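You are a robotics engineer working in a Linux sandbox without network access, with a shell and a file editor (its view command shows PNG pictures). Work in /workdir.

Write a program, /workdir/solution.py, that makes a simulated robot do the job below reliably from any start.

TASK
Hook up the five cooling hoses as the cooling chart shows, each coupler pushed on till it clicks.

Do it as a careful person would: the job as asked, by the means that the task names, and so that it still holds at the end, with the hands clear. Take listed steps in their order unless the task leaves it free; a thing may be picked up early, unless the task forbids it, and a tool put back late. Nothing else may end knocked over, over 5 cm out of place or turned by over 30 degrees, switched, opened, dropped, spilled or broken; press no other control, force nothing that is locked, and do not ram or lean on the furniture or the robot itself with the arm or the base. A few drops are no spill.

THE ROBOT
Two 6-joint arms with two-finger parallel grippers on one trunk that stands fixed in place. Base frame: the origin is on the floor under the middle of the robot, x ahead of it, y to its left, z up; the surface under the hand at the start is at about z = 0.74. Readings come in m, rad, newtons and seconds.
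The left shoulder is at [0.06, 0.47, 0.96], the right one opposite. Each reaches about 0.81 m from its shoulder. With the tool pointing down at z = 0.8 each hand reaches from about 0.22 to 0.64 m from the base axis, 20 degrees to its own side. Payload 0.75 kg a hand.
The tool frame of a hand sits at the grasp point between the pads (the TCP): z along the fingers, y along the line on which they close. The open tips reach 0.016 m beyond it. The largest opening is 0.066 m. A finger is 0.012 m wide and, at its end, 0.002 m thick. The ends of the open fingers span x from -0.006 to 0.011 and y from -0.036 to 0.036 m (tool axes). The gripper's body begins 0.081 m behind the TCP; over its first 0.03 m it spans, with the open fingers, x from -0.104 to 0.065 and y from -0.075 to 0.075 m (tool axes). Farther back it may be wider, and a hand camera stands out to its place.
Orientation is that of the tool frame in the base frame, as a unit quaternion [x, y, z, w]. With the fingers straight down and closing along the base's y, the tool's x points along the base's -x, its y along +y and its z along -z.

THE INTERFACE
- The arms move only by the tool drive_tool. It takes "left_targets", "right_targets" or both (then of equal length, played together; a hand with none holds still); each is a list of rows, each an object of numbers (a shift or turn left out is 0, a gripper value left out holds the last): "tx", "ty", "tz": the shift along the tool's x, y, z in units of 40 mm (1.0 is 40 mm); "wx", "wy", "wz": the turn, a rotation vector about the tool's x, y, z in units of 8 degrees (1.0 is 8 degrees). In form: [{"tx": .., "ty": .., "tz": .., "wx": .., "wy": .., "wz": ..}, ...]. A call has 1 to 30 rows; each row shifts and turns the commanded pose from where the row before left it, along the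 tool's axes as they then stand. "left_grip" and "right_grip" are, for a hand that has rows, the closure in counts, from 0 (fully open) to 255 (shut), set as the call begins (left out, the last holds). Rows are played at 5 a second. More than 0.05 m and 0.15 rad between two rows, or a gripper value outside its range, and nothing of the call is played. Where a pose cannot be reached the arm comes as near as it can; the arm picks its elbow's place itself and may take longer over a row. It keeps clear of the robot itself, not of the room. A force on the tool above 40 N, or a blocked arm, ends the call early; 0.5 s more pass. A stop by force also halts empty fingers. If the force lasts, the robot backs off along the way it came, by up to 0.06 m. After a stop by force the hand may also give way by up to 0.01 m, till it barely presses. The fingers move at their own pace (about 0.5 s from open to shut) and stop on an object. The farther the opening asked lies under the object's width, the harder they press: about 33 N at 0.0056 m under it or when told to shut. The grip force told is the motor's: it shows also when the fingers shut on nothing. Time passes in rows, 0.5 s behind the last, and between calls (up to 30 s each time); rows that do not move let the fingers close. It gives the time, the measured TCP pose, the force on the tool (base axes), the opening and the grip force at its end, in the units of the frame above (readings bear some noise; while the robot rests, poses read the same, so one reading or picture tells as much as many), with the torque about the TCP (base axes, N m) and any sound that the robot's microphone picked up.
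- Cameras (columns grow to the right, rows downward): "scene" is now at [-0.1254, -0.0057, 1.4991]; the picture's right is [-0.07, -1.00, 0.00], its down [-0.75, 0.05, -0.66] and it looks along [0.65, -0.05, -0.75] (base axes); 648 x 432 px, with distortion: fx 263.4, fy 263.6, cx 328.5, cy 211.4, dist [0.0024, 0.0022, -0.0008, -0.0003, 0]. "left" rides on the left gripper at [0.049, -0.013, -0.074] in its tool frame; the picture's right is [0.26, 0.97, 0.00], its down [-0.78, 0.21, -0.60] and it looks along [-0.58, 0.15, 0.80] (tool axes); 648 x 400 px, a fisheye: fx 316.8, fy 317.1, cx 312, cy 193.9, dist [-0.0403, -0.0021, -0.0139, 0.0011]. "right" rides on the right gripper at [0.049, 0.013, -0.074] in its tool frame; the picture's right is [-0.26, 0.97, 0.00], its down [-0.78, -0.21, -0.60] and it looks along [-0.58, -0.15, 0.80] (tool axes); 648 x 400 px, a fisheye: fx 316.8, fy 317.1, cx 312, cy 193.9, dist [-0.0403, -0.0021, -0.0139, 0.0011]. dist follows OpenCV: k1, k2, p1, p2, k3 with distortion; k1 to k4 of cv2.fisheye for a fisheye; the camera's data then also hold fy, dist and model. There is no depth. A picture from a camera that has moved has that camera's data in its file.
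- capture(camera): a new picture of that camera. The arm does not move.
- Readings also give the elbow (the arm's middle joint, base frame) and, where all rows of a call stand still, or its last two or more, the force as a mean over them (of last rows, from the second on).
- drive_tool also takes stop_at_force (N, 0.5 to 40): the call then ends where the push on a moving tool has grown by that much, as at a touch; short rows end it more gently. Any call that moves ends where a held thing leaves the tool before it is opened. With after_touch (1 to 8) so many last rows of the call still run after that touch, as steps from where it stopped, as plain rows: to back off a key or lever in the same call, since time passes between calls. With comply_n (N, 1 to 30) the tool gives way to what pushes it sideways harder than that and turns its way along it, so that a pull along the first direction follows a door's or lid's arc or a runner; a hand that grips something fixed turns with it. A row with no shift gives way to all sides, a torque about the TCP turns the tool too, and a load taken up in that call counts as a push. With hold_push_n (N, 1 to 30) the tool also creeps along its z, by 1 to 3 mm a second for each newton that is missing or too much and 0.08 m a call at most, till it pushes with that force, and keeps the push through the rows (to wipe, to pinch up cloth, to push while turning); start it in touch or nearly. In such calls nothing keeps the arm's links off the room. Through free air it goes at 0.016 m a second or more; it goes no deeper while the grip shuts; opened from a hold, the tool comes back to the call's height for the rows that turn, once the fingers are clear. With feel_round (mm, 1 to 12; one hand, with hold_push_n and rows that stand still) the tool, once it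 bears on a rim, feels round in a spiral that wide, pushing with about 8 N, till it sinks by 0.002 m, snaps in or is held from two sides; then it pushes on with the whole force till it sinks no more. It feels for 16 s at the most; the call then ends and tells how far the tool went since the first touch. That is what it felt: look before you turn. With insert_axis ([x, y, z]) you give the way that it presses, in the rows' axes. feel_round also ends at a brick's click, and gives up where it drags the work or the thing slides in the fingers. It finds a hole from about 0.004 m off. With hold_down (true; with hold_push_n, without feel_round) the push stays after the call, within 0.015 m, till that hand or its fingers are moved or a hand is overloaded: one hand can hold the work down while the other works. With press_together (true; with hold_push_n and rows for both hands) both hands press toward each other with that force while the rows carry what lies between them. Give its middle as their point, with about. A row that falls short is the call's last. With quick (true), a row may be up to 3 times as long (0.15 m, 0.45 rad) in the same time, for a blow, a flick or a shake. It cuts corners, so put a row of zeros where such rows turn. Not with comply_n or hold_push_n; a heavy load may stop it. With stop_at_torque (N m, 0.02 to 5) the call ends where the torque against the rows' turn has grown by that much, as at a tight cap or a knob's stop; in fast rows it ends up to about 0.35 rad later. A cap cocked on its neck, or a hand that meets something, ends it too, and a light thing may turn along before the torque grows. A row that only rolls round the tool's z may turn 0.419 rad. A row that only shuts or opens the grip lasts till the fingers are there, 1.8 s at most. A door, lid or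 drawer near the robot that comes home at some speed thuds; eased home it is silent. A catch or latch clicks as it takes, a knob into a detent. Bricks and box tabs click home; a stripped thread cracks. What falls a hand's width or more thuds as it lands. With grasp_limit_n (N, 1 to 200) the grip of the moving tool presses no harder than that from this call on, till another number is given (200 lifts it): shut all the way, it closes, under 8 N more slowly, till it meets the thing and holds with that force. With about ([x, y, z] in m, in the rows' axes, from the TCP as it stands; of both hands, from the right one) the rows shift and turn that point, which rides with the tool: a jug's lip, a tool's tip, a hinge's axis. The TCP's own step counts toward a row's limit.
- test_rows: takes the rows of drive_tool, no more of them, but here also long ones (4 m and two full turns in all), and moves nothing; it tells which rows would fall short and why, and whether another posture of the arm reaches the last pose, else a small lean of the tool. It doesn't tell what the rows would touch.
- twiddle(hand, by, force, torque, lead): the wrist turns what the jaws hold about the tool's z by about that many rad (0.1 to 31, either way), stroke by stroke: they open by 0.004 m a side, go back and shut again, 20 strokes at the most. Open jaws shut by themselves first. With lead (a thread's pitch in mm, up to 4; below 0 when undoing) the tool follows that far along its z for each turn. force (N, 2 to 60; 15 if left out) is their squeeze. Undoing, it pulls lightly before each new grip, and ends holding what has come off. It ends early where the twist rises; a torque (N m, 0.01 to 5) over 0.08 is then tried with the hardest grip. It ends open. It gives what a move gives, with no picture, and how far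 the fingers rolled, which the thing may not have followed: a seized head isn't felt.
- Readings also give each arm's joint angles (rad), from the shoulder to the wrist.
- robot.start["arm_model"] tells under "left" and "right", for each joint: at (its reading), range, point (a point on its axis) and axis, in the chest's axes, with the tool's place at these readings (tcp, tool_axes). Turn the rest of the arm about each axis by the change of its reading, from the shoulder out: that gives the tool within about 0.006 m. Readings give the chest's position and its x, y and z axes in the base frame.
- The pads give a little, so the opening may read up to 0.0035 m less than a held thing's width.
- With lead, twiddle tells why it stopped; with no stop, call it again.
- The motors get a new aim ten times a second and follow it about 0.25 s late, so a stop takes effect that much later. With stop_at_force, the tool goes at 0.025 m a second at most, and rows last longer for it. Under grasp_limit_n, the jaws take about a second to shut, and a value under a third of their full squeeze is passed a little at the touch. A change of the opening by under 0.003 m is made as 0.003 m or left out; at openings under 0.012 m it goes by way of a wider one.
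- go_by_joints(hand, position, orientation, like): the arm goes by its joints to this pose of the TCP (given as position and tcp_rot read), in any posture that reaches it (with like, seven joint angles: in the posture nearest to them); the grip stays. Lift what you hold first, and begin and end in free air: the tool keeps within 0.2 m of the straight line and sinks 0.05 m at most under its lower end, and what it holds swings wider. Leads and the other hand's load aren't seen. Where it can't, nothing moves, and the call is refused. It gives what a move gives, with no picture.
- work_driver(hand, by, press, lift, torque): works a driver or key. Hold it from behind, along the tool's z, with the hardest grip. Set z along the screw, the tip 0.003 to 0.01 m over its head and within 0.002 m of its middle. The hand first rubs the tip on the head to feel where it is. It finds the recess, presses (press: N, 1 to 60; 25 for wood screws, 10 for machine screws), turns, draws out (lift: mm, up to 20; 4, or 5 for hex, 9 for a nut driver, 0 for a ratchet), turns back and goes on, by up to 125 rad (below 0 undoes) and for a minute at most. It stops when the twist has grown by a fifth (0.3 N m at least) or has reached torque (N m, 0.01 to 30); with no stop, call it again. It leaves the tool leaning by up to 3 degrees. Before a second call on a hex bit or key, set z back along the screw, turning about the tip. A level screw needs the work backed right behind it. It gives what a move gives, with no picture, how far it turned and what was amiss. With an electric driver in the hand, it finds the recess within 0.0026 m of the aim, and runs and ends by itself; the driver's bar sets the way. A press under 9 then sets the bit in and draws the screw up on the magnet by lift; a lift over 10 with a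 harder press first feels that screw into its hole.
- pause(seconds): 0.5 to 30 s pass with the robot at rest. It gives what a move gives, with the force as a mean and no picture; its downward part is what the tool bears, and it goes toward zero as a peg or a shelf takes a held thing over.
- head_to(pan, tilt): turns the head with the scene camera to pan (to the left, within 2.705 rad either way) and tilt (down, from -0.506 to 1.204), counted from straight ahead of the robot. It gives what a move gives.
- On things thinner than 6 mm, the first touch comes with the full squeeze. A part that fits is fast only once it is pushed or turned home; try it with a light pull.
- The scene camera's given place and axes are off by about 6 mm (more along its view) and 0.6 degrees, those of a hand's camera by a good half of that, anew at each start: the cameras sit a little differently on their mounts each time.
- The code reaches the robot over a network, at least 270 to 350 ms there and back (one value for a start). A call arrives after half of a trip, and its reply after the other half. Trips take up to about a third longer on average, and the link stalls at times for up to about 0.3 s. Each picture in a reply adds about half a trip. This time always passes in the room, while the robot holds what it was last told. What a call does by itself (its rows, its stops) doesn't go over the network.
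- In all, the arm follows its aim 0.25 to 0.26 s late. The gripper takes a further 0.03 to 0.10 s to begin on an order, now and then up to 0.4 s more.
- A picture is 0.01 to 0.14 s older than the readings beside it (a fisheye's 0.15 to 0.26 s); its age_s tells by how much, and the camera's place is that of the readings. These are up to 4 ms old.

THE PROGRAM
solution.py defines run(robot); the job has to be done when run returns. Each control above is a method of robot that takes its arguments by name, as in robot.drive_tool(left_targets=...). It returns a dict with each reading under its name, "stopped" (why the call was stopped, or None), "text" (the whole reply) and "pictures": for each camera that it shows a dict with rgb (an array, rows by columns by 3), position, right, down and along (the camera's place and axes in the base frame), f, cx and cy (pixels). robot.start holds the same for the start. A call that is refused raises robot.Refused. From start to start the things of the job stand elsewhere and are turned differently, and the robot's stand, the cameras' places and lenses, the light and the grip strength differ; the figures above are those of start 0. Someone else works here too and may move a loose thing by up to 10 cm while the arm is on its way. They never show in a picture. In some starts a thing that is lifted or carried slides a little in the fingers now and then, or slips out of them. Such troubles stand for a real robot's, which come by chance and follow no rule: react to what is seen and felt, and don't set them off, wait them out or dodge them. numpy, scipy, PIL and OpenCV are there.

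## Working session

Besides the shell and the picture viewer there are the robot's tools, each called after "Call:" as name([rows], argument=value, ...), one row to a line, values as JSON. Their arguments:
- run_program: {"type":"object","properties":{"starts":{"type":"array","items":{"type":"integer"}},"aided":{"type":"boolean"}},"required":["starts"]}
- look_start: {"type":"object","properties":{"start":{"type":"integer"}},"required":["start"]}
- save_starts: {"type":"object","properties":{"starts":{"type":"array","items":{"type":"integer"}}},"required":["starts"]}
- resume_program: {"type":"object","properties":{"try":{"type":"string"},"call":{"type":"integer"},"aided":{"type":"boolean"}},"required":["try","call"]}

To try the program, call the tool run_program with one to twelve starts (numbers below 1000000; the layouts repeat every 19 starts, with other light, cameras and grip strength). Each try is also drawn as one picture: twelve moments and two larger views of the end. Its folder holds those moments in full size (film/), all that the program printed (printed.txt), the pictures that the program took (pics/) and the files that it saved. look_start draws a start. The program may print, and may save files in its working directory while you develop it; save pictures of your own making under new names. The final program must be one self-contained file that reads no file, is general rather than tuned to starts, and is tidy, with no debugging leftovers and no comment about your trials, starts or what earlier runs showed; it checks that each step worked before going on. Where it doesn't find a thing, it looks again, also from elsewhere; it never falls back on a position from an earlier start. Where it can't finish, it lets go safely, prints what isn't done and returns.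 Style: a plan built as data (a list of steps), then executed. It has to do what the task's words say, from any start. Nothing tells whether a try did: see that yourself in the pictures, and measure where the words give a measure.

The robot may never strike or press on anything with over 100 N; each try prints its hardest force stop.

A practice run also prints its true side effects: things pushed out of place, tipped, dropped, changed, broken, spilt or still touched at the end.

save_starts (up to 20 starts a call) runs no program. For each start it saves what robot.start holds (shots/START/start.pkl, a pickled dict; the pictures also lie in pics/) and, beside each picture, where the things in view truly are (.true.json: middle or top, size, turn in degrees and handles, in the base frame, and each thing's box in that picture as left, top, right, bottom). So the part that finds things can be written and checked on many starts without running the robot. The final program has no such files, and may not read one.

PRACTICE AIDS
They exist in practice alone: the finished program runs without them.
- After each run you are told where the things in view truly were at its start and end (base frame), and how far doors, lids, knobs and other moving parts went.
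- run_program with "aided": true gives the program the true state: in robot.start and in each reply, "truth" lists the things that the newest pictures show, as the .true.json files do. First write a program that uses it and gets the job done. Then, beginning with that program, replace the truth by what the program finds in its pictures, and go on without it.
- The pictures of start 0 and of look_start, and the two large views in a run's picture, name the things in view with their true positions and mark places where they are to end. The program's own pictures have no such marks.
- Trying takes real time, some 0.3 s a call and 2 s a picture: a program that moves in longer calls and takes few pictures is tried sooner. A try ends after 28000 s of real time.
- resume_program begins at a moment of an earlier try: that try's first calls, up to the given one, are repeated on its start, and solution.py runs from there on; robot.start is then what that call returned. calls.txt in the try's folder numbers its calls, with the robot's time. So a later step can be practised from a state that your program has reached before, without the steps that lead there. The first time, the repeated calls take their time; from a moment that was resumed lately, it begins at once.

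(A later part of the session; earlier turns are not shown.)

Call:
run_program(starts=[115,134,153,172])

```text
start 115: the program ran to its end; ended at 884 s after 451 calls; force stops 0; side effects: none; picture: runs/035_start115/film.png
truly, at the start (base frame, m): blue hose middle [0.298, 0.319, 0.746]; blue hose coupler middle [0.393, 0.402, 0.75], turned -74.0 degrees; blue hose coupler middle [0.422, 0.298, 0.75], turned -74.0 degrees; blue hose middle [0.32, 0.047, 0.749]; blue hose coupler middle [0.435, 0.029, 0.75], turned -121.0 degrees; blue hose coupler middle [0.418, -0.015, 0.75], turned -99.0 degrees; black hose middle [0.343, -0.357, 0.746]; black hose coupler middle [0.461, -0.309, 0.75], turned -93.0 degrees; black hose coupler middle [0.454, -0.417, 0.75], turned -93.0 degrees; red hose middle [0.291, 0.137, 0.748]; red hose coupler middle [0.396, 0.215, 0.75], turned -73.0 degrees; red hose coupler middle [0.404, 0.121, 0.752], turned -68.0 degrees; red hose middle [0.295, -0.203, 0.746]; red hose coupler middle [0.392, -0.122, 0.75], turned -75.0 degrees; red hose coupler middle [0.419, -0.226, 0.75], turned -75.0 degrees
truly, at the end (base frame, m): blue hose middle [0.376, 0.149, 0.769]; blue hose coupler middle [0.475, 0.275, 0.785], turned -89.0 degrees; blue hose coupler middle [0.476, 0.025, 0.785], turned -91.0 degrees; blue hose middle [0.362, 0.178, 0.772]; blue hose coupler middle [0.476, 0.225, 0.785], turned -90.0 degrees; blue hose coupler middle [0.476, 0.125, 0.785], turned -91.0 degrees; black hose middle [0.366, 0.0, 0.766]; black hose coupler middle [0.476, 0.075, 0.785], turned -91.0 degrees; black hose coupler middle [0.476, -0.075, 0.785], turned -90.0 degrees; red hose middle [0.362, -0.177, 0.778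]; red hose coupler middle [0.475, -0.226, 0.786], turned 91.0 degrees; red hose coupler middle [0.475, -0.125, 0.786], turned 91.0 degrees; red hose middle [0.377, -0.149, 0.766]; red hose coupler middle [0.476, -0.025, 0.785], turned -89.0 degrees; red hose coupler middle [0.475, -0.275, 0.785], turned -91.0 degrees
All five hoses are hooked up as the chart shows.

start 134: the program ran to its end; ended at 835 s after 446 calls; force stops 0; side effects: none; picture: runs/035_start134/film.png
truly, at the start (base frame, m): blue hose middle [0.298, 0.319, 0.746]; blue hose coupler middle [0.393, 0.402, 0.75], turned -74.0 degrees; blue hose coupler middle [0.422, 0.298, 0.75], turned -74.0 degrees; blue hose middle [0.32, 0.047, 0.749]; blue hose coupler middle [0.435, 0.029, 0.75], turned -121.0 degrees; blue hose coupler middle [0.418, -0.015, 0.75], turned -99.0 degrees; black hose middle [0.343, -0.357, 0.746]; black hose coupler middle [0.461, -0.309, 0.75], turned -93.0 degrees; black hose coupler middle [0.454, -0.417, 0.75], turned -93.0 degrees; red hose middle [0.291, 0.137, 0.748]; red hose coupler middle [0.396, 0.215, 0.75], turned -73.0 degrees; red hose coupler middle [0.404, 0.121, 0.752], turned -68.0 degrees; red hose middle [0.295, -0.203, 0.746]; red hose coupler middle [0.392, -0.122, 0.75], turned -75.0 degrees; red hose coupler middle [0.419, -0.226, 0.75], turned -75.0 degrees
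truly, at the end (base frame, m): blue hose middle [0.376, 0.149, 0.772]; blue hose coupler middle [0.476, 0.275, 0.785], turned -90.0 degrees; blue hose coupler middle [0.476, 0.025, 0.785], turned -91.0 degrees; blue hose middle [0.362, 0.178, 0.775]; blue hose coupler middle [0.476, 0.225, 0.785], turned -90.0 degrees; blue hose coupler middle [0.476, 0.125, 0.786], turned -90.0 degrees; black hose middle [0.365, -0.001, 0.77]; black hose coupler middle [0.476, 0.075, 0.785], turned -89.0 degrees; black hose coupler middle [0.476, -0.075, 0.785], turned -90.0 degrees; red hose middle [0.363, -0.175, 0.774]; red hose coupler middle [0.476, -0.225, 0.785], turned 90.0 degrees; red hose coupler middle [0.476, -0.125, 0.785], turned 91.0 degrees; red hose middle [0.377, -0.15, 0.766]; red hose coupler middle [0.476, -0.026, 0.785], turned -88.0 degrees; red hose coupler middle [0.476, -0.275, 0.785], turned -90.0 degrees
All five hoses are hooked up as the chart shows.

start 153: the program ran to its end; ended at 870 s after 449 calls; force stops 0; side effects: none; picture: runs/035_start153/film.png
truly, at the start (base frame, m): blue hose middle [0.298, 0.319, 0.746]; blue hose coupler middle [0.393, 0.402, 0.75], turned -74.0 degrees; blue hose coupler middle [0.422, 0.298, 0.75], turned -74.0 degrees; blue hose middle [0.32, 0.047, 0.749]; blue hose coupler middle [0.435, 0.029, 0.75], turned -121.0 degrees; blue hose coupler middle [0.418, -0.015, 0.75], turned -99.0 degrees; black hose middle [0.343, -0.357, 0.746]; black hose coupler middle [0.461, -0.309, 0.75], turned -93.0 degrees; black hose coupler middle [0.454, -0.417, 0.75], turned -93.0 degrees; red hose middle [0.291, 0.137, 0.748]; red hose coupler middle [0.396, 0.215, 0.75], turned -73.0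 degrees; red hose coupler middle [0.404, 0.121, 0.752], turned -68.0 degrees; red hose middle [0.295, -0.203, 0.746]; red hose coupler middle [0.392, -0.122, 0.75], turned -75.0 degrees; red hose coupler middle [0.419, -0.226, 0.75], turned -75.0 degrees
truly, at the end (base frame, m): blue hose middle [0.376, 0.149, 0.77]; blue hose coupler middle [0.476, 0.275, 0.785], turned -89.0 degrees; blue hose coupler middle [0.476, 0.025, 0.785], turned -91.0 degrees; blue hose middle [0.362, 0.178, 0.773]; blue hose coupler middle [0.476, 0.225, 0.785], turned -90.0 degrees; blue hose coupler middle [0.476, 0.125, 0.785], turned -91.0 degrees; black hose middle [0.365, 0.0, 0.766]; black hose coupler middle [0.476, 0.075, 0.785], turned -90.0 degrees; black hose coupler middle [0.476, -0.075, 0.785], turned -90.0 degrees; red hose middle [0.363, -0.175, 0.774]; red hose coupler middle [0.476, -0.225, 0.785], turned 90.0 degrees; red hose coupler middle [0.476, -0.125, 0.785], turned 90.0 degrees; red hose middle [0.377, -0.149, 0.766]; red hose coupler middle [0.476, -0.025, 0.785], turned -90.0 degrees; red hose coupler middle [0.476, -0.275, 0.785], turned -91.0 degrees
All five hoses are hooked up as the chart shows.

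start 172: the program ran to its end; ended at 884 s after 464 calls; force stops 0; side effects: none; picture: runs/035_start172/film.png
truly, at the start (base frame, m): blue hose middle [0.298, 0.319, 0.746]; blue hose coupler middle [0.393, 0.402, 0.75], turned -74.0 degrees; blue hose coupler middle [0.422, 0.298, 0.75], turned -74.0 degrees; blue hose middle [0.32, 0.047, 0.749]; blue hose coupler middle [0.435, 0.029, 0.75], turned -121.0 degrees; blue hose coupler middle [0.418, -0.015, 0.75], turned -99.0 degrees; black hose middle [0.343, -0.357, 0.746]; black hose coupler middle [0.461, -0.309, 0.75], turned -93.0 degrees; black hose coupler middle [0.454, -0.417, 0.75], turned -93.0 degrees; red hose middle [0.291, 0.137, 0.748]; red hose coupler middle [0.396, 0.215, 0.75], turned -73.0 degrees; red hose coupler middle [0.404, 0.121, 0.752], turned -68.0 degrees; red hose middle [0.295, -0.203, 0.746]; red hose coupler middle [0.392, -0.122, 0.75], turned -75.0 degrees; red hose coupler middle [0.419, -0.226, 0.75], turned -75.0 degrees
truly, at the end (base frame, m): blue hose middle [0.376, 0.149, 0.77]; blue hose coupler middle [0.476, 0.275, 0.785], turned -88.0 degrees; blue hose coupler middle [0.476, 0.025, 0.785], turned -91.0 degrees; blue hose middle [0.362, 0.177, 0.773]; blue hose coupler middle [0.476, 0.225, 0.785], turned -90.0 degrees; blue hose coupler middle [0.476, 0.125, 0.785], turned -90.0 degrees; black hose middle [0.365, -0.001, 0.767]; black hose coupler middle [0.476, 0.075, 0.785], turned -89.0 degrees; black hose coupler middle [0.476, -0.075, 0.786], turned -90.0 degrees; red hose middle [0.362, -0.175, 0.777]; red hose coupler middle [0.476, -0.225, 0.786], turned 90.0 degrees; red hose coupler middle [0.476, -0.125,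 0.786], turned 91.0 degrees; red hose middle [0.377, -0.15, 0.768]; red hose coupler middle [0.476, -0.025, 0.785], turned -89.0 degrees; red hose coupler middle [0.476, -0.275, 0.785], turned -91.0 degrees
All five hoses are hooked up as the chart shows.
```

```bash
cd /workdir; ls; ls runs | tail -20; grep -E "PRINT|SHIFT|STOPPED|EMPTY" runs/035*/dbg.txt | head -60; wc -l src/*.py
```

```text
ba1.py
ba2.py
build.sh
coupfit.py
data.py
dev.py
ed.py
final_v5.py
geo.py
jam.py
kin.py
kp.py
land.py
lay19.pkl
lay19.py
lay19b.py
looks.pkl
looks.py
mont.py
montage.py
pics
plans.py
presses.py
replay.py
rig.pkl
rigfit.py
runs
seat.py
shapefit.py
shots
solution.py
src
src_v1
src_v2
src_v3
src_v4
src_v5
src_v6
start0
stats.py
summ.py
t.py
t1.py
t2.py
t3.py
t4.py
t_101.py
t_101b.py
t_desc.py
t_lev.py
t_over.py
t_plan.py
t_ports.py
t_ports2.py
t_recog.py
t_ring.py
t_scene.py
t_survey.py
v
x1.py
x10.py
x11.py
x12.py
x13.py
x14.py
x15.py
x2.py
x3.py
x4.py
x5.py
x6.py
x7.py
x8.py
x9.py
xlib.py
zoom.py
030_start111
031_start101
032_start112
032_start113
032_start114
032_start115
032_start116
032_start117
032_start118
032_start119
032_start120
032_start121
032_start122
032_start123
033_start115
034_start115
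035_start115
035_start134
035_start153
035_start172
runs/035_start115/dbg.txt:[122 252s p21] PRINT pick: something lies in the fingers' way
runs/035_start115/dbg.txt:[128 261s p22] SHIFT [28.7, -20.1, 0.0]
runs/035_start115/dbg.txt:[451 882s p69] PRINT All five hoses are hooked up as the chart shows.
runs/035_start134/dbg.txt:[121 242s p21] PRINT pick: something lies in the fingers' way
runs/035_start134/dbg.txt:[127 250s p22] SHIFT [28.7, -20.1, 0.0]
runs/035_start134/dbg.txt:[446 834s p69] PRINT All five hoses are hooked up as the chart shows.
runs/035_start153/dbg.txt:[50 110s p11] PRINT pick: something lies in the fingers' way
runs/035_start153/dbg.txt:[56 118s p12] SHIFT [28.7, -20.1, 0.0]
runs/035_start153/dbg.txt:[449 869s p69] PRINT All five hoses are hooked up as the chart shows.
runs/035_start172/dbg.txt:[89 190s p16] STOPPED stopped in row 7 (right hand): the held thing left the tool; the commanded pose is now the measured one
runs/035_start172/dbg.txt:[89 190s p16] PRINT pick: the coupler slipped or caught on something
runs/035_start172/dbg.txt:[136 271s p24] PRINT pick: something lies in the fingers' way
runs/035_start172/dbg.txt:[142 280s p25] SHIFT [28.7, -20.1, 0.0]
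runs/035_start172/dbg.txt:[464 883s p72] PRINT All five hoses are hooked up as the chart shows.
  127 src/a_core.py
   81 src/b_arm.py
  167 src/c_fit.py
  174 src/d_models.py
  136 src/e_plan.py
  193 src/f_scene.py
  228 src/g_hand.py
  332 src/h_moves.py
  343 src/i_job.py
   97 src/z_debug.py
 1878 total
```

```bash
cd /workdir; cat build.sh; cat src/a_core.py src/b_arm.py
```

```text
#!/bin/bash
cd /workdir
if [ "$1" = final ]; then cat src/[a-y]_*.py > solution.py; else cat src/[a-z]_*.py > solution.py; fi
python3 -c "import solution" && wc -l solution.py
"""Hooks up the five cooling hoses as the cooling chart shows."""
import functools
import itertools
from dataclasses import dataclass, replace

import cv2
import numpy as np
from scipy.ndimage import map_coordinates
from scipy.optimize import linear_sum_assignment
from scipy.spatial.transform import Rotation

X, Y, Z = np.eye(3)
TABLE = 0.74
SIDES = {"left": 1, "right": -1}


# ------------------------------------------------------------------ geometry

def turn(vector):
    """The rotation matrix of a rotation vector."""
    return cv2.Rodrigues(np.asarray(vector, float))[0]


def turn_of(matrix):
    return Rotation.from_matrix(matrix).as_rotvec()


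def unit(v):
    return v / np.linalg.norm(v, axis=-1, keepdims=True)


def wrap(angle):
    return (angle + np.pi) % (2 * np.pi) - np.pi


def heading(v):
    return np.arctan2(v[..., 1], v[..., 0])


def frame(yaw, rise=0.0, roll=0.0):
    """Axes of a thing whose x has this yaw and rise and that is rolled about its x."""
    return turn(yaw * Z) @ turn(-rise * Y) @ turn(roll * X)


def leaning(pitch):
    """Tool axes with the fingers down, closing along y, and their tips swung forward by pitch."""
    return turn(-pitch * Y) @ np.diag([-1.0, 1.0, -1.0])


class Camera:
    """A lens at a place; its axes are right, down and along."""

    def __init__(self, picture, place=None, axes=None):
        self.picture = picture
        if place is None:
            place = np.array(picture["position"], float)
            axes = np.array([picture[k] for k in ("right", "down", "along")], float).T
            axes = Rotation.from_matrix(axes).as_matrix()
        self.place, self.axes = place, axes
        self.f = np.array([picture["f"], picture.get("fy", picture["f"])])
        self.centre = np.array([picture["cx"], picture["cy"]])
        self.k = np.array(picture.get("dist", np.zeros(5)))
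        self.fisheye = picture.get("model") == "fisheye"

    def at(self, place, axes):
        return Camera(self.picture, place, axes)

    def within(self, place, axes):
        """The camera as it stands in the frame that has this place and these axes."""
        return self.at((self.place - place) @ axes, axes.T @ self.axes)

    def carried(self, place, axes):
        """The camera, given in a frame, when that frame has this place and these axes."""
        return self.at(place + axes @ self.place, axes @ self.axes)

    def _bend(self, t):
        k, t2 = self.k, t * t
        return 1 + t2 * (k[0] + t2 * (k[1] + t2 * (k[2] + t2 * k[3])))

    def _distort(self, x, y):
        k, r2 = self.k, x * x + y * y
        g = r2 * (k[0] + r2 * (k[1] + r2 * k[4]))
        return np.stack([x * g + 2 * k[2] * x * y + k[3] * (r2 + 2 * x * x),
                         y * g + 2 * k[3] * x * y + k[2] * (r2 + 2 * y * y)], -1)

    def pixel(self, points):
        q = (np.asarray(points, float) - self.place) @ self.axes
        if self.fisheye:
            r = np.hypot(q[..., 0], q[..., 1]) + 1e-12
            t = np.arctan2(r, q[..., 2])
            m = q[..., :2] * (t * self._bend(np.minimum(t, 1.2)) / r)[..., None]
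        else:
            m = q[..., :2] / q[..., 2:]
            m = m + self._distort(m[..., 0], m[..., 1])
        return m * self.f + self.centre

    def ray(self, pixels):
        m = (np.asarray(pixels, float) - self.centre) / self.f
        if self.fisheye:
            t = d = np.linalg.norm(m, axis=-1, keepdims=True) + 1e-12
            for _ in range(8):
                t = d / self._bend(np.minimum(t, 1.2))
            v = np.concatenate([m * np.sin(t) / d, np.cos(t)], -1)
        else:
            v = m
            for _ in range(5):
                v = m - self._distort(v[..., 0], v[..., 1])
            v = unit(np.concatenate([v, np.ones_like(v[..., :1])], -1))
        return v @ self.axes.T

    def on_level(self, pixels, z):
        v = self.ray(pixels)
        return self.place + v * (z - self.place[2]) / v[..., 2:]


def sample(image, pixels):
    """The image's values at a grid of pixels, interpolated."""
    p = np.asarray(pixels, np.float32)
    return cv2.remap(image, p[..., 0], p[..., 1], cv2.INTER_LINEAR)


def blur(image, sigma):
    return cv2.GaussianBlur(image, (0, 0), sigma)


def ramp(value, low, high):
    return np.clip((value - low) / (high - low), 0, 1)


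# ---------------------------------------------------------------------- arms

JOINTS = [0, 1, 3, 4, 5, 6]
STIFFNESS = np.array([78.0, 200.0, 190.0, 40.0, 90.0, 25.0])    # N m per rad
LAST_LINK = np.array([-Z, Y, X]).T


class Arm:
    """Kinematics of one arm. Its angles are the readings, mirrored for the left arm."""

    def __init__(self, start, side):
        model = start["arm_model"][side]
        _, shoulder, _, elbow, _, wrist, _ = np.array(model["point"])
        self.shoulder = shoulder + np.array(start["chest position"])
        self.upper = np.linalg.norm(elbow - shoulder)
        self.fore = np.linalg.norm(wrist - elbow)
        self.hand = np.linalg.norm(np.array(model["tcp"]) - wrist)
        forward = np.cross(model["axis"][1], Z)
        self.crank = np.arctan2((elbow - shoulder) @ forward, (elbow - shoulder)[2]) - model["at"][1]
        self.mirror = np.array([-SIDES[side], 1, 1, -SIDES[side], 1, -SIDES[side]])
        self.low, self.high = np.array(model["range"])[JOINTS].T

    def _links(self, q):
        waist = turn(q[0] * Z)
        fore = waist @ turn((q[1] + q[2] - np.pi / 2) * Y)
        elbow = self.shoulder + waist @ turn((q[1] + self.crank) * Y)[:, 2] * self.upper
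        return waist, fore, elbow, elbow + fore[:, 0] * self.fore

    def pose(self, q):
        _, fore, _, wrist = self._links(q)
        axes = fore @ turn(q[3] * X) @ turn(q[4] * Y) @ turn(q[5] * X) @ LAST_LINK
        return wrist + axes[:, 2] * self.hand, axes

    def jacobian(self, q):
        waist, fore, elbow, wrist = self._links(q)
        place, axes = self.pose(q)
        about = np.array([Z, waist[:, 1], waist[:, 1], fore[:, 0], fore @ turn(q[3] * X)[:, 1], axes[:, 2]])
        through = np.array([self.shoulder, self.shoulder, elbow, wrist, wrist, wrist])
        return np.vstack([np.cross(about, place - through).T, about.T])

    def stretch(self, place, axes):
        """The distance from shoulder to wrist that a pose asks for, as a share of the arm's length."""
        return np.linalg.norm(place - axes[:, 2] * self.hand - self.shoulder) / (self.upper + self.fore)

    def angles(self, place, axes):
        """The joint angles for a pose, with the elbow up and the wrist bent down."""
        wrist = place - axes[:, 2] * self.hand - self.shoulder
        a, b = self.upper, self.fore
        d = min(np.linalg.norm(wrist), a + b - 1e-6)
        lean = np.arctan2(np.hypot(*wrist[:2]), wrist[2]) - np.arccos((a * a + d * d - b * b) / (2 * a * d))
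        bend = np.arccos(np.clip((d * d - a * a - b * b) / (2 * a * b), -1, 1))
        q = np.array([heading(wrist), lean - self.crank, bend + self.crank])
        m = self._links(q)[1].T @ axes @ LAST_LINK.T
        return np.r_[q, np.arctan2(m[1, 0], -m[2, 0]), np.arccos(np.clip(m[0, 0], -1, 1)), np.arctan2(m[0, 1], m[0, 2])]

    def strain(self, poses):
        """How awkward a run of poses is: 0 if easy, infinite if out of reach, at a stop or with a straight wrist."""
        stretch = max(self.stretch(*pose) for pose in poses)
        if stretch > 0.985:
            return np.inf
        q = np.array([self.angles(*pose) for pose in poses])
        room = min((q - self.low).min(), (self.high - q).min())
        if room < 0.12 or q[:, 4].min() < 0.17 or np.abs(np.diff(q, axis=0)).max(initial=0) > 2:
            return np.inf
        return (3 * ramp(stretch, 0.94, 0.985) ** 2 + 2 * ramp(q[:, 4].min(), 0.45, 0.17) ** 2
                + ramp(room, 0.4, 0.12) ** 2)

    def play(self, q):
        """How far each joint sags under the arm's weight, and how far friction holds it back (rad)."""
        lever = -self.jacobian(q)[2]
        sag = lever * [0, 0.041, 0.026, 0.045, 0.031, 0]
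        return sag, [0.0046, 0.0028, 0.0034, 0.0044, 0.0022, 0.0047] + np.abs(lever) * [0, 0.0224, 0.0168, 0, 0.018, 0]


def between(a, b, step=0.03, swing=0.12, least=1):
    """Poses along the straight way from pose a to pose b."""
    r = turn_of(a[1].T @ b[1])
    n = int(max(least, np.ceil(np.linalg.norm(b[0] - a[0]) / step), np.ceil(np.linalg.norm(r) / swing)))
    return [(a[0] + (b[0] - a[0]) * t, a[1] @ turn(r * t)) for t in np.arange(1, n + 1) / n]
```

```bash
cd /workdir; cat src/c_fit.py src/d_models.py
```

```text
# ------------------------------------------------- fitting solids to pictures

BRASS, BLUE, RED, BLACK, WHITE = range(5)
COLOURS = (BLUE, RED, BLACK)
WIDE_SEARCH = (16, 12, 8, 5, 3, 3)      # how many pixels off an edge is looked for, round by round


class View:
    """A picture, split into one channel for each colour that matters."""

    def __init__(self, picture):
        self.camera = Camera(picture)
        rgb = blur(np.asarray(picture["rgb"], np.float32), 0.6)
        top, low = rgb.max(2), rgb.min(2)
        grey = (top - low < 0.2 * top) & (top > 0.55 * np.percentile(top, 97))
        white = np.median(rgb[grey], axis=0) if grey.sum() > 100 else np.full(3, 180.0)
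        self.rgb = rgb = (rgb / white).astype(np.float32)
        r, g, b = np.moveaxis(rgb, 2, 0)
        total = r + g + b + 0.15
        light = np.log(rgb.max(2) + 0.12) / 1.3
        self.channels = np.stack([np.clip((np.minimum(r, g) - b) / total / 0.27, 0, 1),
                                  np.clip((b - r) / total / 0.45, 0, 1),
                                  np.clip(((r - g) / total - 0.15) / 0.4, 0, 1),
                                  -light, light], -1).astype(np.float32)
        self.clear = np.ones(top.shape, np.float32)
        if self.camera.fisheye:
            v, u = np.indices(top.shape)
            self.clear[np.hypot(u - self.camera.centre[0], v - self.camera.centre[1]) > 0.96 * self.camera.f[0]] = 0

    def hide(self, camera, parts, margin=3):
        """Marks the pixels that these solids cover as telling nothing."""
        for corners, _ in parts:
            rim = corners[hull(corners, camera.place, corners.mean(0) - camera.place)[0]]
            rim = np.linspace(rim, np.roll(rim, -1, 0), 8, endpoint=False, axis=1).reshape(-1, 3)
            rim = np.round(camera.pixel(rim)).astype(np.int32)
            cv2.fillPoly(self.clear, [rim], 0)
            cv2.polylines(self.clear, [rim], True, 0, 2 * margin + 1)

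    def at(self, pixels, kinds):
        """Each pixel's value in its own channel, and whether it can be seen."""
        u, v = pixels[..., 0], pixels[..., 1]
        kinds = np.broadcast_to(kinds, u.shape)
        return (map_coordinates(self.channels, [v, u, kinds], order=1, mode="nearest"),
                map_coordinates(self.clear, [v, u], order=0))

    def edges(self, pixels, outward, kinds, reach):
        """Looks along the normals for the place where each colour ends."""
        s = np.arange(-reach - 1.5, reach + 1.6, 0.5)
        grid = pixels[:, None] + outward[:, None] * s[:, None]
        value, clear = self.at(grid, kinds[:, None])
        colour = sample(self.rgb, grid)
        drop = (value[:, :-6] - value[:, 6:]) * clear[:, :-6] * clear[:, 6:]
        steep = np.linalg.norm(colour[:, 2:-4] - colour[:, 4:-2], axis=-1)
        score = np.maximum(drop, 0) ** 2 * steep ** 0.7
        s = s[3:-3]
        row = np.arange(len(pixels))
        best = np.clip(np.argmax(score * np.exp(-(s / reach) ** 2), 1), 1, len(s) - 2)
        a, b, c = (score[row, best + i] for i in (-1, 0, 1))
        peak = (b >= a) & (b >= c)
        offset = s[best] + 0.25 * (a - c) / np.minimum(a - 2 * b + c, -1e-9) * peak
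        return offset, ramp(drop[row, best], 0.06, 0.25) * peak, clear[:, len(s) // 2 + 3]


def prism(x0, x1, r0, r1=None, sides=20, phase=0.0, at=(0, 0, 0)):
    a = phase + np.arange(sides) * 2 * np.pi / sides
    return np.vstack([np.c_[np.full(sides, x), r * np.cos(a), r * np.sin(a)]
                      for x, r in ((x0, r0), (x1, r1 or r0))]) + at


def box(xs, ys, zs):
    return np.array(list(itertools.product(xs, ys, zs)))


def flatten(points, eye, toward):
    """Where points appear from eye on a plane across toward."""
    w = unit(np.asarray(toward, float))
    u = unit(np.cross(w, np.eye(3)[np.argmin(np.abs(w))]))
    d = points - eye
    return np.stack([d @ u, d @ np.cross(w, u)], -1) / np.maximum(d @ w, 1e-4)[..., None]


def hull(corners, eye, toward):
    flat = flatten(corners, eye, toward)
    order = cv2.convexHull((flat * 1000).astype(np.float32), returnPoints=False).ravel()
    return order, flat[order]


def outline(parts, eye, toward, spacing):
    """Points on the visible outlines of convex solids that are listed from near to far.

    Gives for each point its place, a second one along the outline, its colour and its solid.
    """
    rims = [hull(corners, eye, toward) for corners, _ in parts]
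    found = []
    for i, ((corners, kind), (order, _)) in enumerate(zip(parts, rims)):
        if kind is None:
            continue
        rim = corners[np.r_[order, order[0]]]
        run = np.r_[0, np.cumsum(np.linalg.norm(np.diff(unit(rim - eye), axis=0), axis=1) + 1e-9)]
        marks = np.linspace(0, run[-1], 2 * max(8, int(run[-1] / spacing)) + 1)[1::2]
        k = np.searchsorted(run, marks) - 1
        along = rim[k + 1] - rim[k]
        points = rim[k] + along * ((marks - run[k]) / np.diff(run)[k])[:, None]
        found.append((points, points + 1e-4 * unit(along), np.full(len(k), kind), np.full(len(k), i)))
    points, ahead, kinds, owner = map(np.concatenate, zip(*found))
    flat, shown = flatten(points, eye, toward), np.ones(len(points), bool)
    for i, ((_, kind), (_, rim)) in enumerate(zip(parts, rims)):
        side = unit(np.roll(rim, -1, 0) - rim)
        d = flat[:, None] - rim
        inside = (side[:, 0] * d[..., 1] - side[:, 1] * d[..., 0]).min(1) > -0.003
        shown &= ~(inside & ((owner > i) | ((owner < i) & (kinds == kind))))
    return points[shown], ahead[shown], kinds[shown], owner[shown]


def normals(camera, points, ahead):
    pixels = camera.pixel(points)
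    t = unit(camera.pixel(ahead) - pixels)
    return pixels, np.stack([t[..., 1], -t[..., 0]], -1)


@dataclass
class Fit:
    x: np.ndarray            # the parameters
    information: np.ndarray  # their inverse covariance
    support: np.ndarray      # for each outline point in view, how well the picture bears it out
    owner: np.ndarray        # and the solid that it belongs to

    def share(self, solids=None):
        s = self.support if solids is None else self.support[np.isin(self.owner, solids)]
        return s.sum() / max(len(s), 8)


def fit(view, camera_of, outline_of, x, mean, information, reaches, noise=1.5):
    """Moves a model till its outline lies on the picture's edges.

    camera_of(x) is the camera in the model's frame; mean and information are what is known of x.
    """
    x = np.array(x, float)
    for reach in reaches:
        camera = camera_of(x)
        points, ahead, kinds, owner = outline_of(camera.place)
        pixels, outward = normals(camera, points, ahead)
        offset, strength, clear = view.edges(pixels, outward, kinds, reach)
        slope = np.stack([((camera_of(x + 1e-5 * e).pixel(points) - pixels) * outward).sum(1) / 1e-5
                          for e in np.eye(len(x))], 1)
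        step, width = np.zeros(len(x)), 0.3 + 0.25 * reach
        for _ in range(6):
            agree = strength / (1 + ((offset - slope @ step) / width) ** 2) ** 2
            weighted = slope.T * agree / max(noise, width) ** 2
            total = weighted @ slope + information
            step = np.linalg.solve(total, weighted @ offset + information @ (mean - x))
        x = x + step
    support = strength / (1 + ((offset - slope @ step) / 1.5) ** 4)
    return Fit(x, total, support[clear > 0], owner[clear > 0])


def known(*spreads):
    return np.diag(1 / np.square(spreads))


def contrast(view, camera, points, ahead, kinds, gap):
    """For each of many placings of an outline, how much more of its colour it has inside than outside."""
    pixels, outward = normals(camera, points, ahead)
    (inner, a), (outer, b) = (view.at(pixels + outward * gap * s, kinds) for s in (-1, 1))
    return (np.clip(inner - outer, -0.6, 0.6) * a * b).mean(-1)


# ------------------------------------------------------------ shapes (metres)

def finger_parts(gap):
    """The fingers in the tool frame."""
    blade = np.array([[0.0095, 0, 0.016], [-0.0003, 0, 0.016], [0.0095, 0.002, 0.016], [-0.0003, 0.002, 0.016],
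                      [0.0218, 0.007, -0.045], [0.0218, 0.0285, -0.045],
                      [-0.0277, 0.0076, -0.06], [-0.0277, 0.0285, -0.06]])
    bulge = prism(0.01, 0.0261, 0.0123)[:, [1, 0, 2]] + [0.0163, 0, -0.0506]
    return [((v + Y * gap / 2) * [1, k, 1], BLACK) for k in (1, -1) for v in (bulge, blade)]


def palm_parts(gap):
    return [(box([-0.035, 0.022], [k * (gap / 2 + 0.007), k * 0.075], [-0.075, -0.055]), BLACK) for k in (1, -1)]


def mount_of(view, nominal, gap):
    """Where the hand's camera truly sits in the tool frame, from the outline of the fingers."""
    def camera_of(x):
        return nominal.at(nominal.place + x[:3], nominal.axes @ turn(x[3:]))

    def outline_of(eye):
        edge = outline(finger_parts(gap), eye, nominal.axes[:, 2], 0.02)
        return [a[edge[0][:, 2] > -0.052] for a in edge]

    fits = [fit(view, camera_of, outline_of, np.r_[nominal.axes[:, 2] * d, 0, 0, 0], np.zeros(6),
                known(*[0.004] * 3, *[0.004] * 3), (30, 20, 12, 8, 5, 3, 3)) for d in (-0.007, 0, 0.007)]
    best = max(fits, key=Fit.share)
    return camera_of(best.x), best.share()


# A coupler's frame is at its middle, with x toward its mouth.
MOUTH, TAIL = 0.022, -0.022
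HOSE_LENGTH = 0.40


def coupler_parts(colour):
    return [(prism(-0.034, TAIL, 0.0043), colour), (prism(TAIL, -0.0085, 0.0062), None),
            (prism(-0.0085, 0.006, 0.0109, sides=6, phase=np.pi / 2), BRASS), (prism(0.006, 0.0103, 0.0097), colour),
            (np.vstack([prism(0.0103, 0.0211, 0.0098), prism(0.0211, MOUTH, 0.0098, 0.0089)]), BRASS)]


def fit_coupler(view, guess, spreads, reaches=WIDE_SEARCH[1:], starts=((0, 0),)):
    """Refines a coupler's pose. The spreads are for its shift along its own axes, its yaw and its rise."""
    parts, eye = coupler_parts(guess.colour), view.camera

    def moved(x):
        return Coupler(guess.colour, guess.place + frame(guess.yaw, guess.rise) @ x[:3],
                       guess.yaw + x[3], rise=guess.rise + x[4], roll=guess.roll + x[5])

    def camera_of(x):
        coupler = moved(x)
        return eye.within(coupler.place, coupler.axes)

    def outline_of(place):
        order = sorted(parts, key=lambda part: abs(part[0][:, 0].mean() - place[0]))
        edge = outline(order, place, -place, 0.008)
        return [a[edge[0][:, 0] > -0.0335] for a in edge]

    best = max((fit(view, camera_of, outline_of, [along, 0, 0, 0, rise, roll], [0, 0, 0, 0, 0, roll],
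                    known(*spreads, 0.5), reaches)
                for along, rise in starts for roll in (0, np.pi / 6)), key=Fit.share)
    found = moved(best.x)
    found.score = best.support.sum() / max(len(best.support), 60)
    return found


def colour_along(view, rows):
    """The hose colour that shows best along one of these rows of points."""
    blue, red = (np.median(view.at(view.camera.pixel(rows), kind)[0], axis=1).max() for kind in (BLUE, RED))
    return BLACK if max(blue, red) < 0.2 else BLUE if blue > red else RED


def hose_colour(view, coupler):
    """The colour of the hose just behind a coupler."""
    return colour_along(view, [[coupler.point(along) for along in np.arange(-0.034, -0.026, 0.001)]])


def ring_colour(view, coupler):
    """The colour of a coupler's ring."""
    facing = heading(((view.camera.place - coupler.place) @ coupler.axes)[1:]) + np.linspace(-0.7, 0.7, 7)
    arc = 0.0097 * np.c_[np.cos(facing), np.sin(facing)] @ coupler.axes[:, 1:].T
    return colour_along(view, [coupler.point(along) + arc for along in np.arange(0.006, 0.0105, 0.001)])


# The rig's frame is on the table under the middle of the mould's face, with x into the mould.
PORTS = dict(zip("AB123456CD", 0.05 * np.array([5.5, 4.5, 2.5, 1.5, 0.5, -0.5, -1.5, -2.5, -4.5, -5.5])))
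PORT_HEIGHT, NIPPLE_TIP, SEATED = 0.045, -0.0219, -0.0302
BODIES = [(box([0, 0.05], [0.1956, 0.3044], [0.0069, 0.0705]), BLUE),
          (box([0, 0.05], [-0.3044, -0.1956], [0.0069, 0.0705]), RED),
          (box([0, 0.13], [-0.154, 0.154], [0, 0.09]), None)]
FRONTS = [(box([-0.0022], [-0.15, 0.15], [0.072, 0.089]), WHITE), (box([0.0002], [-0.175, 0.175], [0, 0.0173]), BLACK)]


def nipple_parts(port):
    at = (0, PORTS[port], PORT_HEIGHT)
    head = np.vstack([prism(NIPPLE_TIP, -0.019, 0.0034, 0.0043, at=at), prism(-0.019, -0.0162, 0.0043, at=at)])
    return [(prism(NIPPLE_TIP, NIPPLE_TIP + 1e-4, 0.0026, at=at), BLACK), (head, BRASS),
            (prism(-0.0162, -0.0085, 0.0038, at=at), BRASS),
            (prism(-0.0085, -0.001, 0.009, sides=6, phase=np.pi / 2, at=at), BRASS)]


def seated_parts(port, colour):
    at = (0, PORTS[port], PORT_HEIGHT)
    return [(prism(SEATED + x0, SEATED + x1, radius, sides=12, at=at), kind) for x0, x1, radius, kind in (
        (-0.04, -0.0085, 0.0062, None), (-0.0085, 0.006, 0.0102, BRASS), (0.006, 0.0103, 0.0097, colour),
        (0.0103, MOUTH, 0.0098, BRASS))] + nipple_parts(port)[-1:]


class Rig:
    """The mould between its supply and return blocks."""

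    def __init__(self, place, yaw):
        self.place, self.yaw, self.axes = np.array(place), yaw, frame(yaw)
        self.clicked = {}   # port: colour of the coupler that has clicked onto it
        self.taken = {}     # the same for those that were still there at the last look

    def point(self, local):
        return self.place + np.asarray(local) @ self.axes.T

    def port(self, name, along=0.0):
        return self.point([along, PORTS[name], PORT_HEIGHT])

    def local(self, points):
        return (points - self.place) @ self.axes

    def seen_by(self, camera):
        return camera.within(self.place, self.axes)

    def outline(self, eye, spacing=0.012):
        """The rig's visible edges from a place in its own frame; the long ones are thinned out."""
        aside = {p: abs(y - eye[1]) for p, y in PORTS.items()}
        small = [part for p in sorted(aside, key=aside.get) if aside[p] < 2 * abs(eye[0])
                 for part in (seated_parts(p, self.taken[p]) if p in self.taken else nipple_parts(p))]
        bodies = sorted(BODIES, key=lambda part: abs(part[0][:, 1].mean() - eye[1]))
        edge = outline(small + FRONTS + bodies, eye, X, spacing)
        points, _, kinds, owner = edge
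        keep = ((owner < len(small)) | (np.arange(len(owner)) % 3 == 0)) & ~((kinds == WHITE) & (points[:, 2] > 0.085))
        return [a[keep] for a in edge]

    def recount(self, view):
        """Finds which of the couplers that have clicked show on their ports."""
        hexagon = box(SEATED + np.array([-0.004, 0, 0.004]), [-0.005, 0, 0.005], [0]) @ self.axes.T
        self.taken = {port: colour for port, colour in self.clicked.items()
                      if view.at(view.camera.pixel(self.port(port) + hexagon), BRASS)[0].mean() > 0.1}

    def hide_in(self, view):
        whole = [(box([-0.002, 0.14], [-0.178, 0.178], [0, 0.0165]), None)]
        for port, y in PORTS.items():
            front, radius = (SEATED - 0.012, 0.012) if port in self.taken else (NIPPLE_TIP, 0.009)
            whole.append((prism(front, 0, radius, sides=8, at=(0, y, PORT_HEIGHT)), None))
        view.hide(self.seen_by(view.camera), whole + BODIES, 1)


def fit_hand(view, rig, place, covariance):
    """How a hand at place has to be shifted and turned so that its camera shows the rig as the view does."""
    eye = view.camera

    def camera_of(x):
        twist = turn(x[3:])
        return rig.seen_by(eye.at(place + x[:3] + twist @ (eye.place - place), twist @ eye.axes))

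    points, ahead, kinds, _ = rig.outline(rig.local(eye.place), 0.03)
    spread, swing = np.sqrt(np.diag(covariance)).reshape(2, 3).max(1).clip([0.003, 0.015])
    steps = np.linspace(-2.2 * spread, 2.2 * spread, 15)
    shifts = np.array(list(itertools.product(steps[1::3], steps, steps[2:-2])))
    guesses = []
    for roll in (-swing, 0, swing):
        moved = (shifts @ rig.axes)[:, None]
        score = contrast(view, camera_of(np.r_[0, 0, 0, roll, 0, 0]), points - moved, ahead - moved, kinds, 4)
        guesses.append(np.r_[shifts[score.argmax()], roll, 0, 0])
    return max((fit(view, camera_of, rig.outline, guess, np.zeros(6), np.linalg.inv(covariance), WIDE_SEARCH)
                for guess in [np.zeros(6)] + guesses), key=Fit.share)
```

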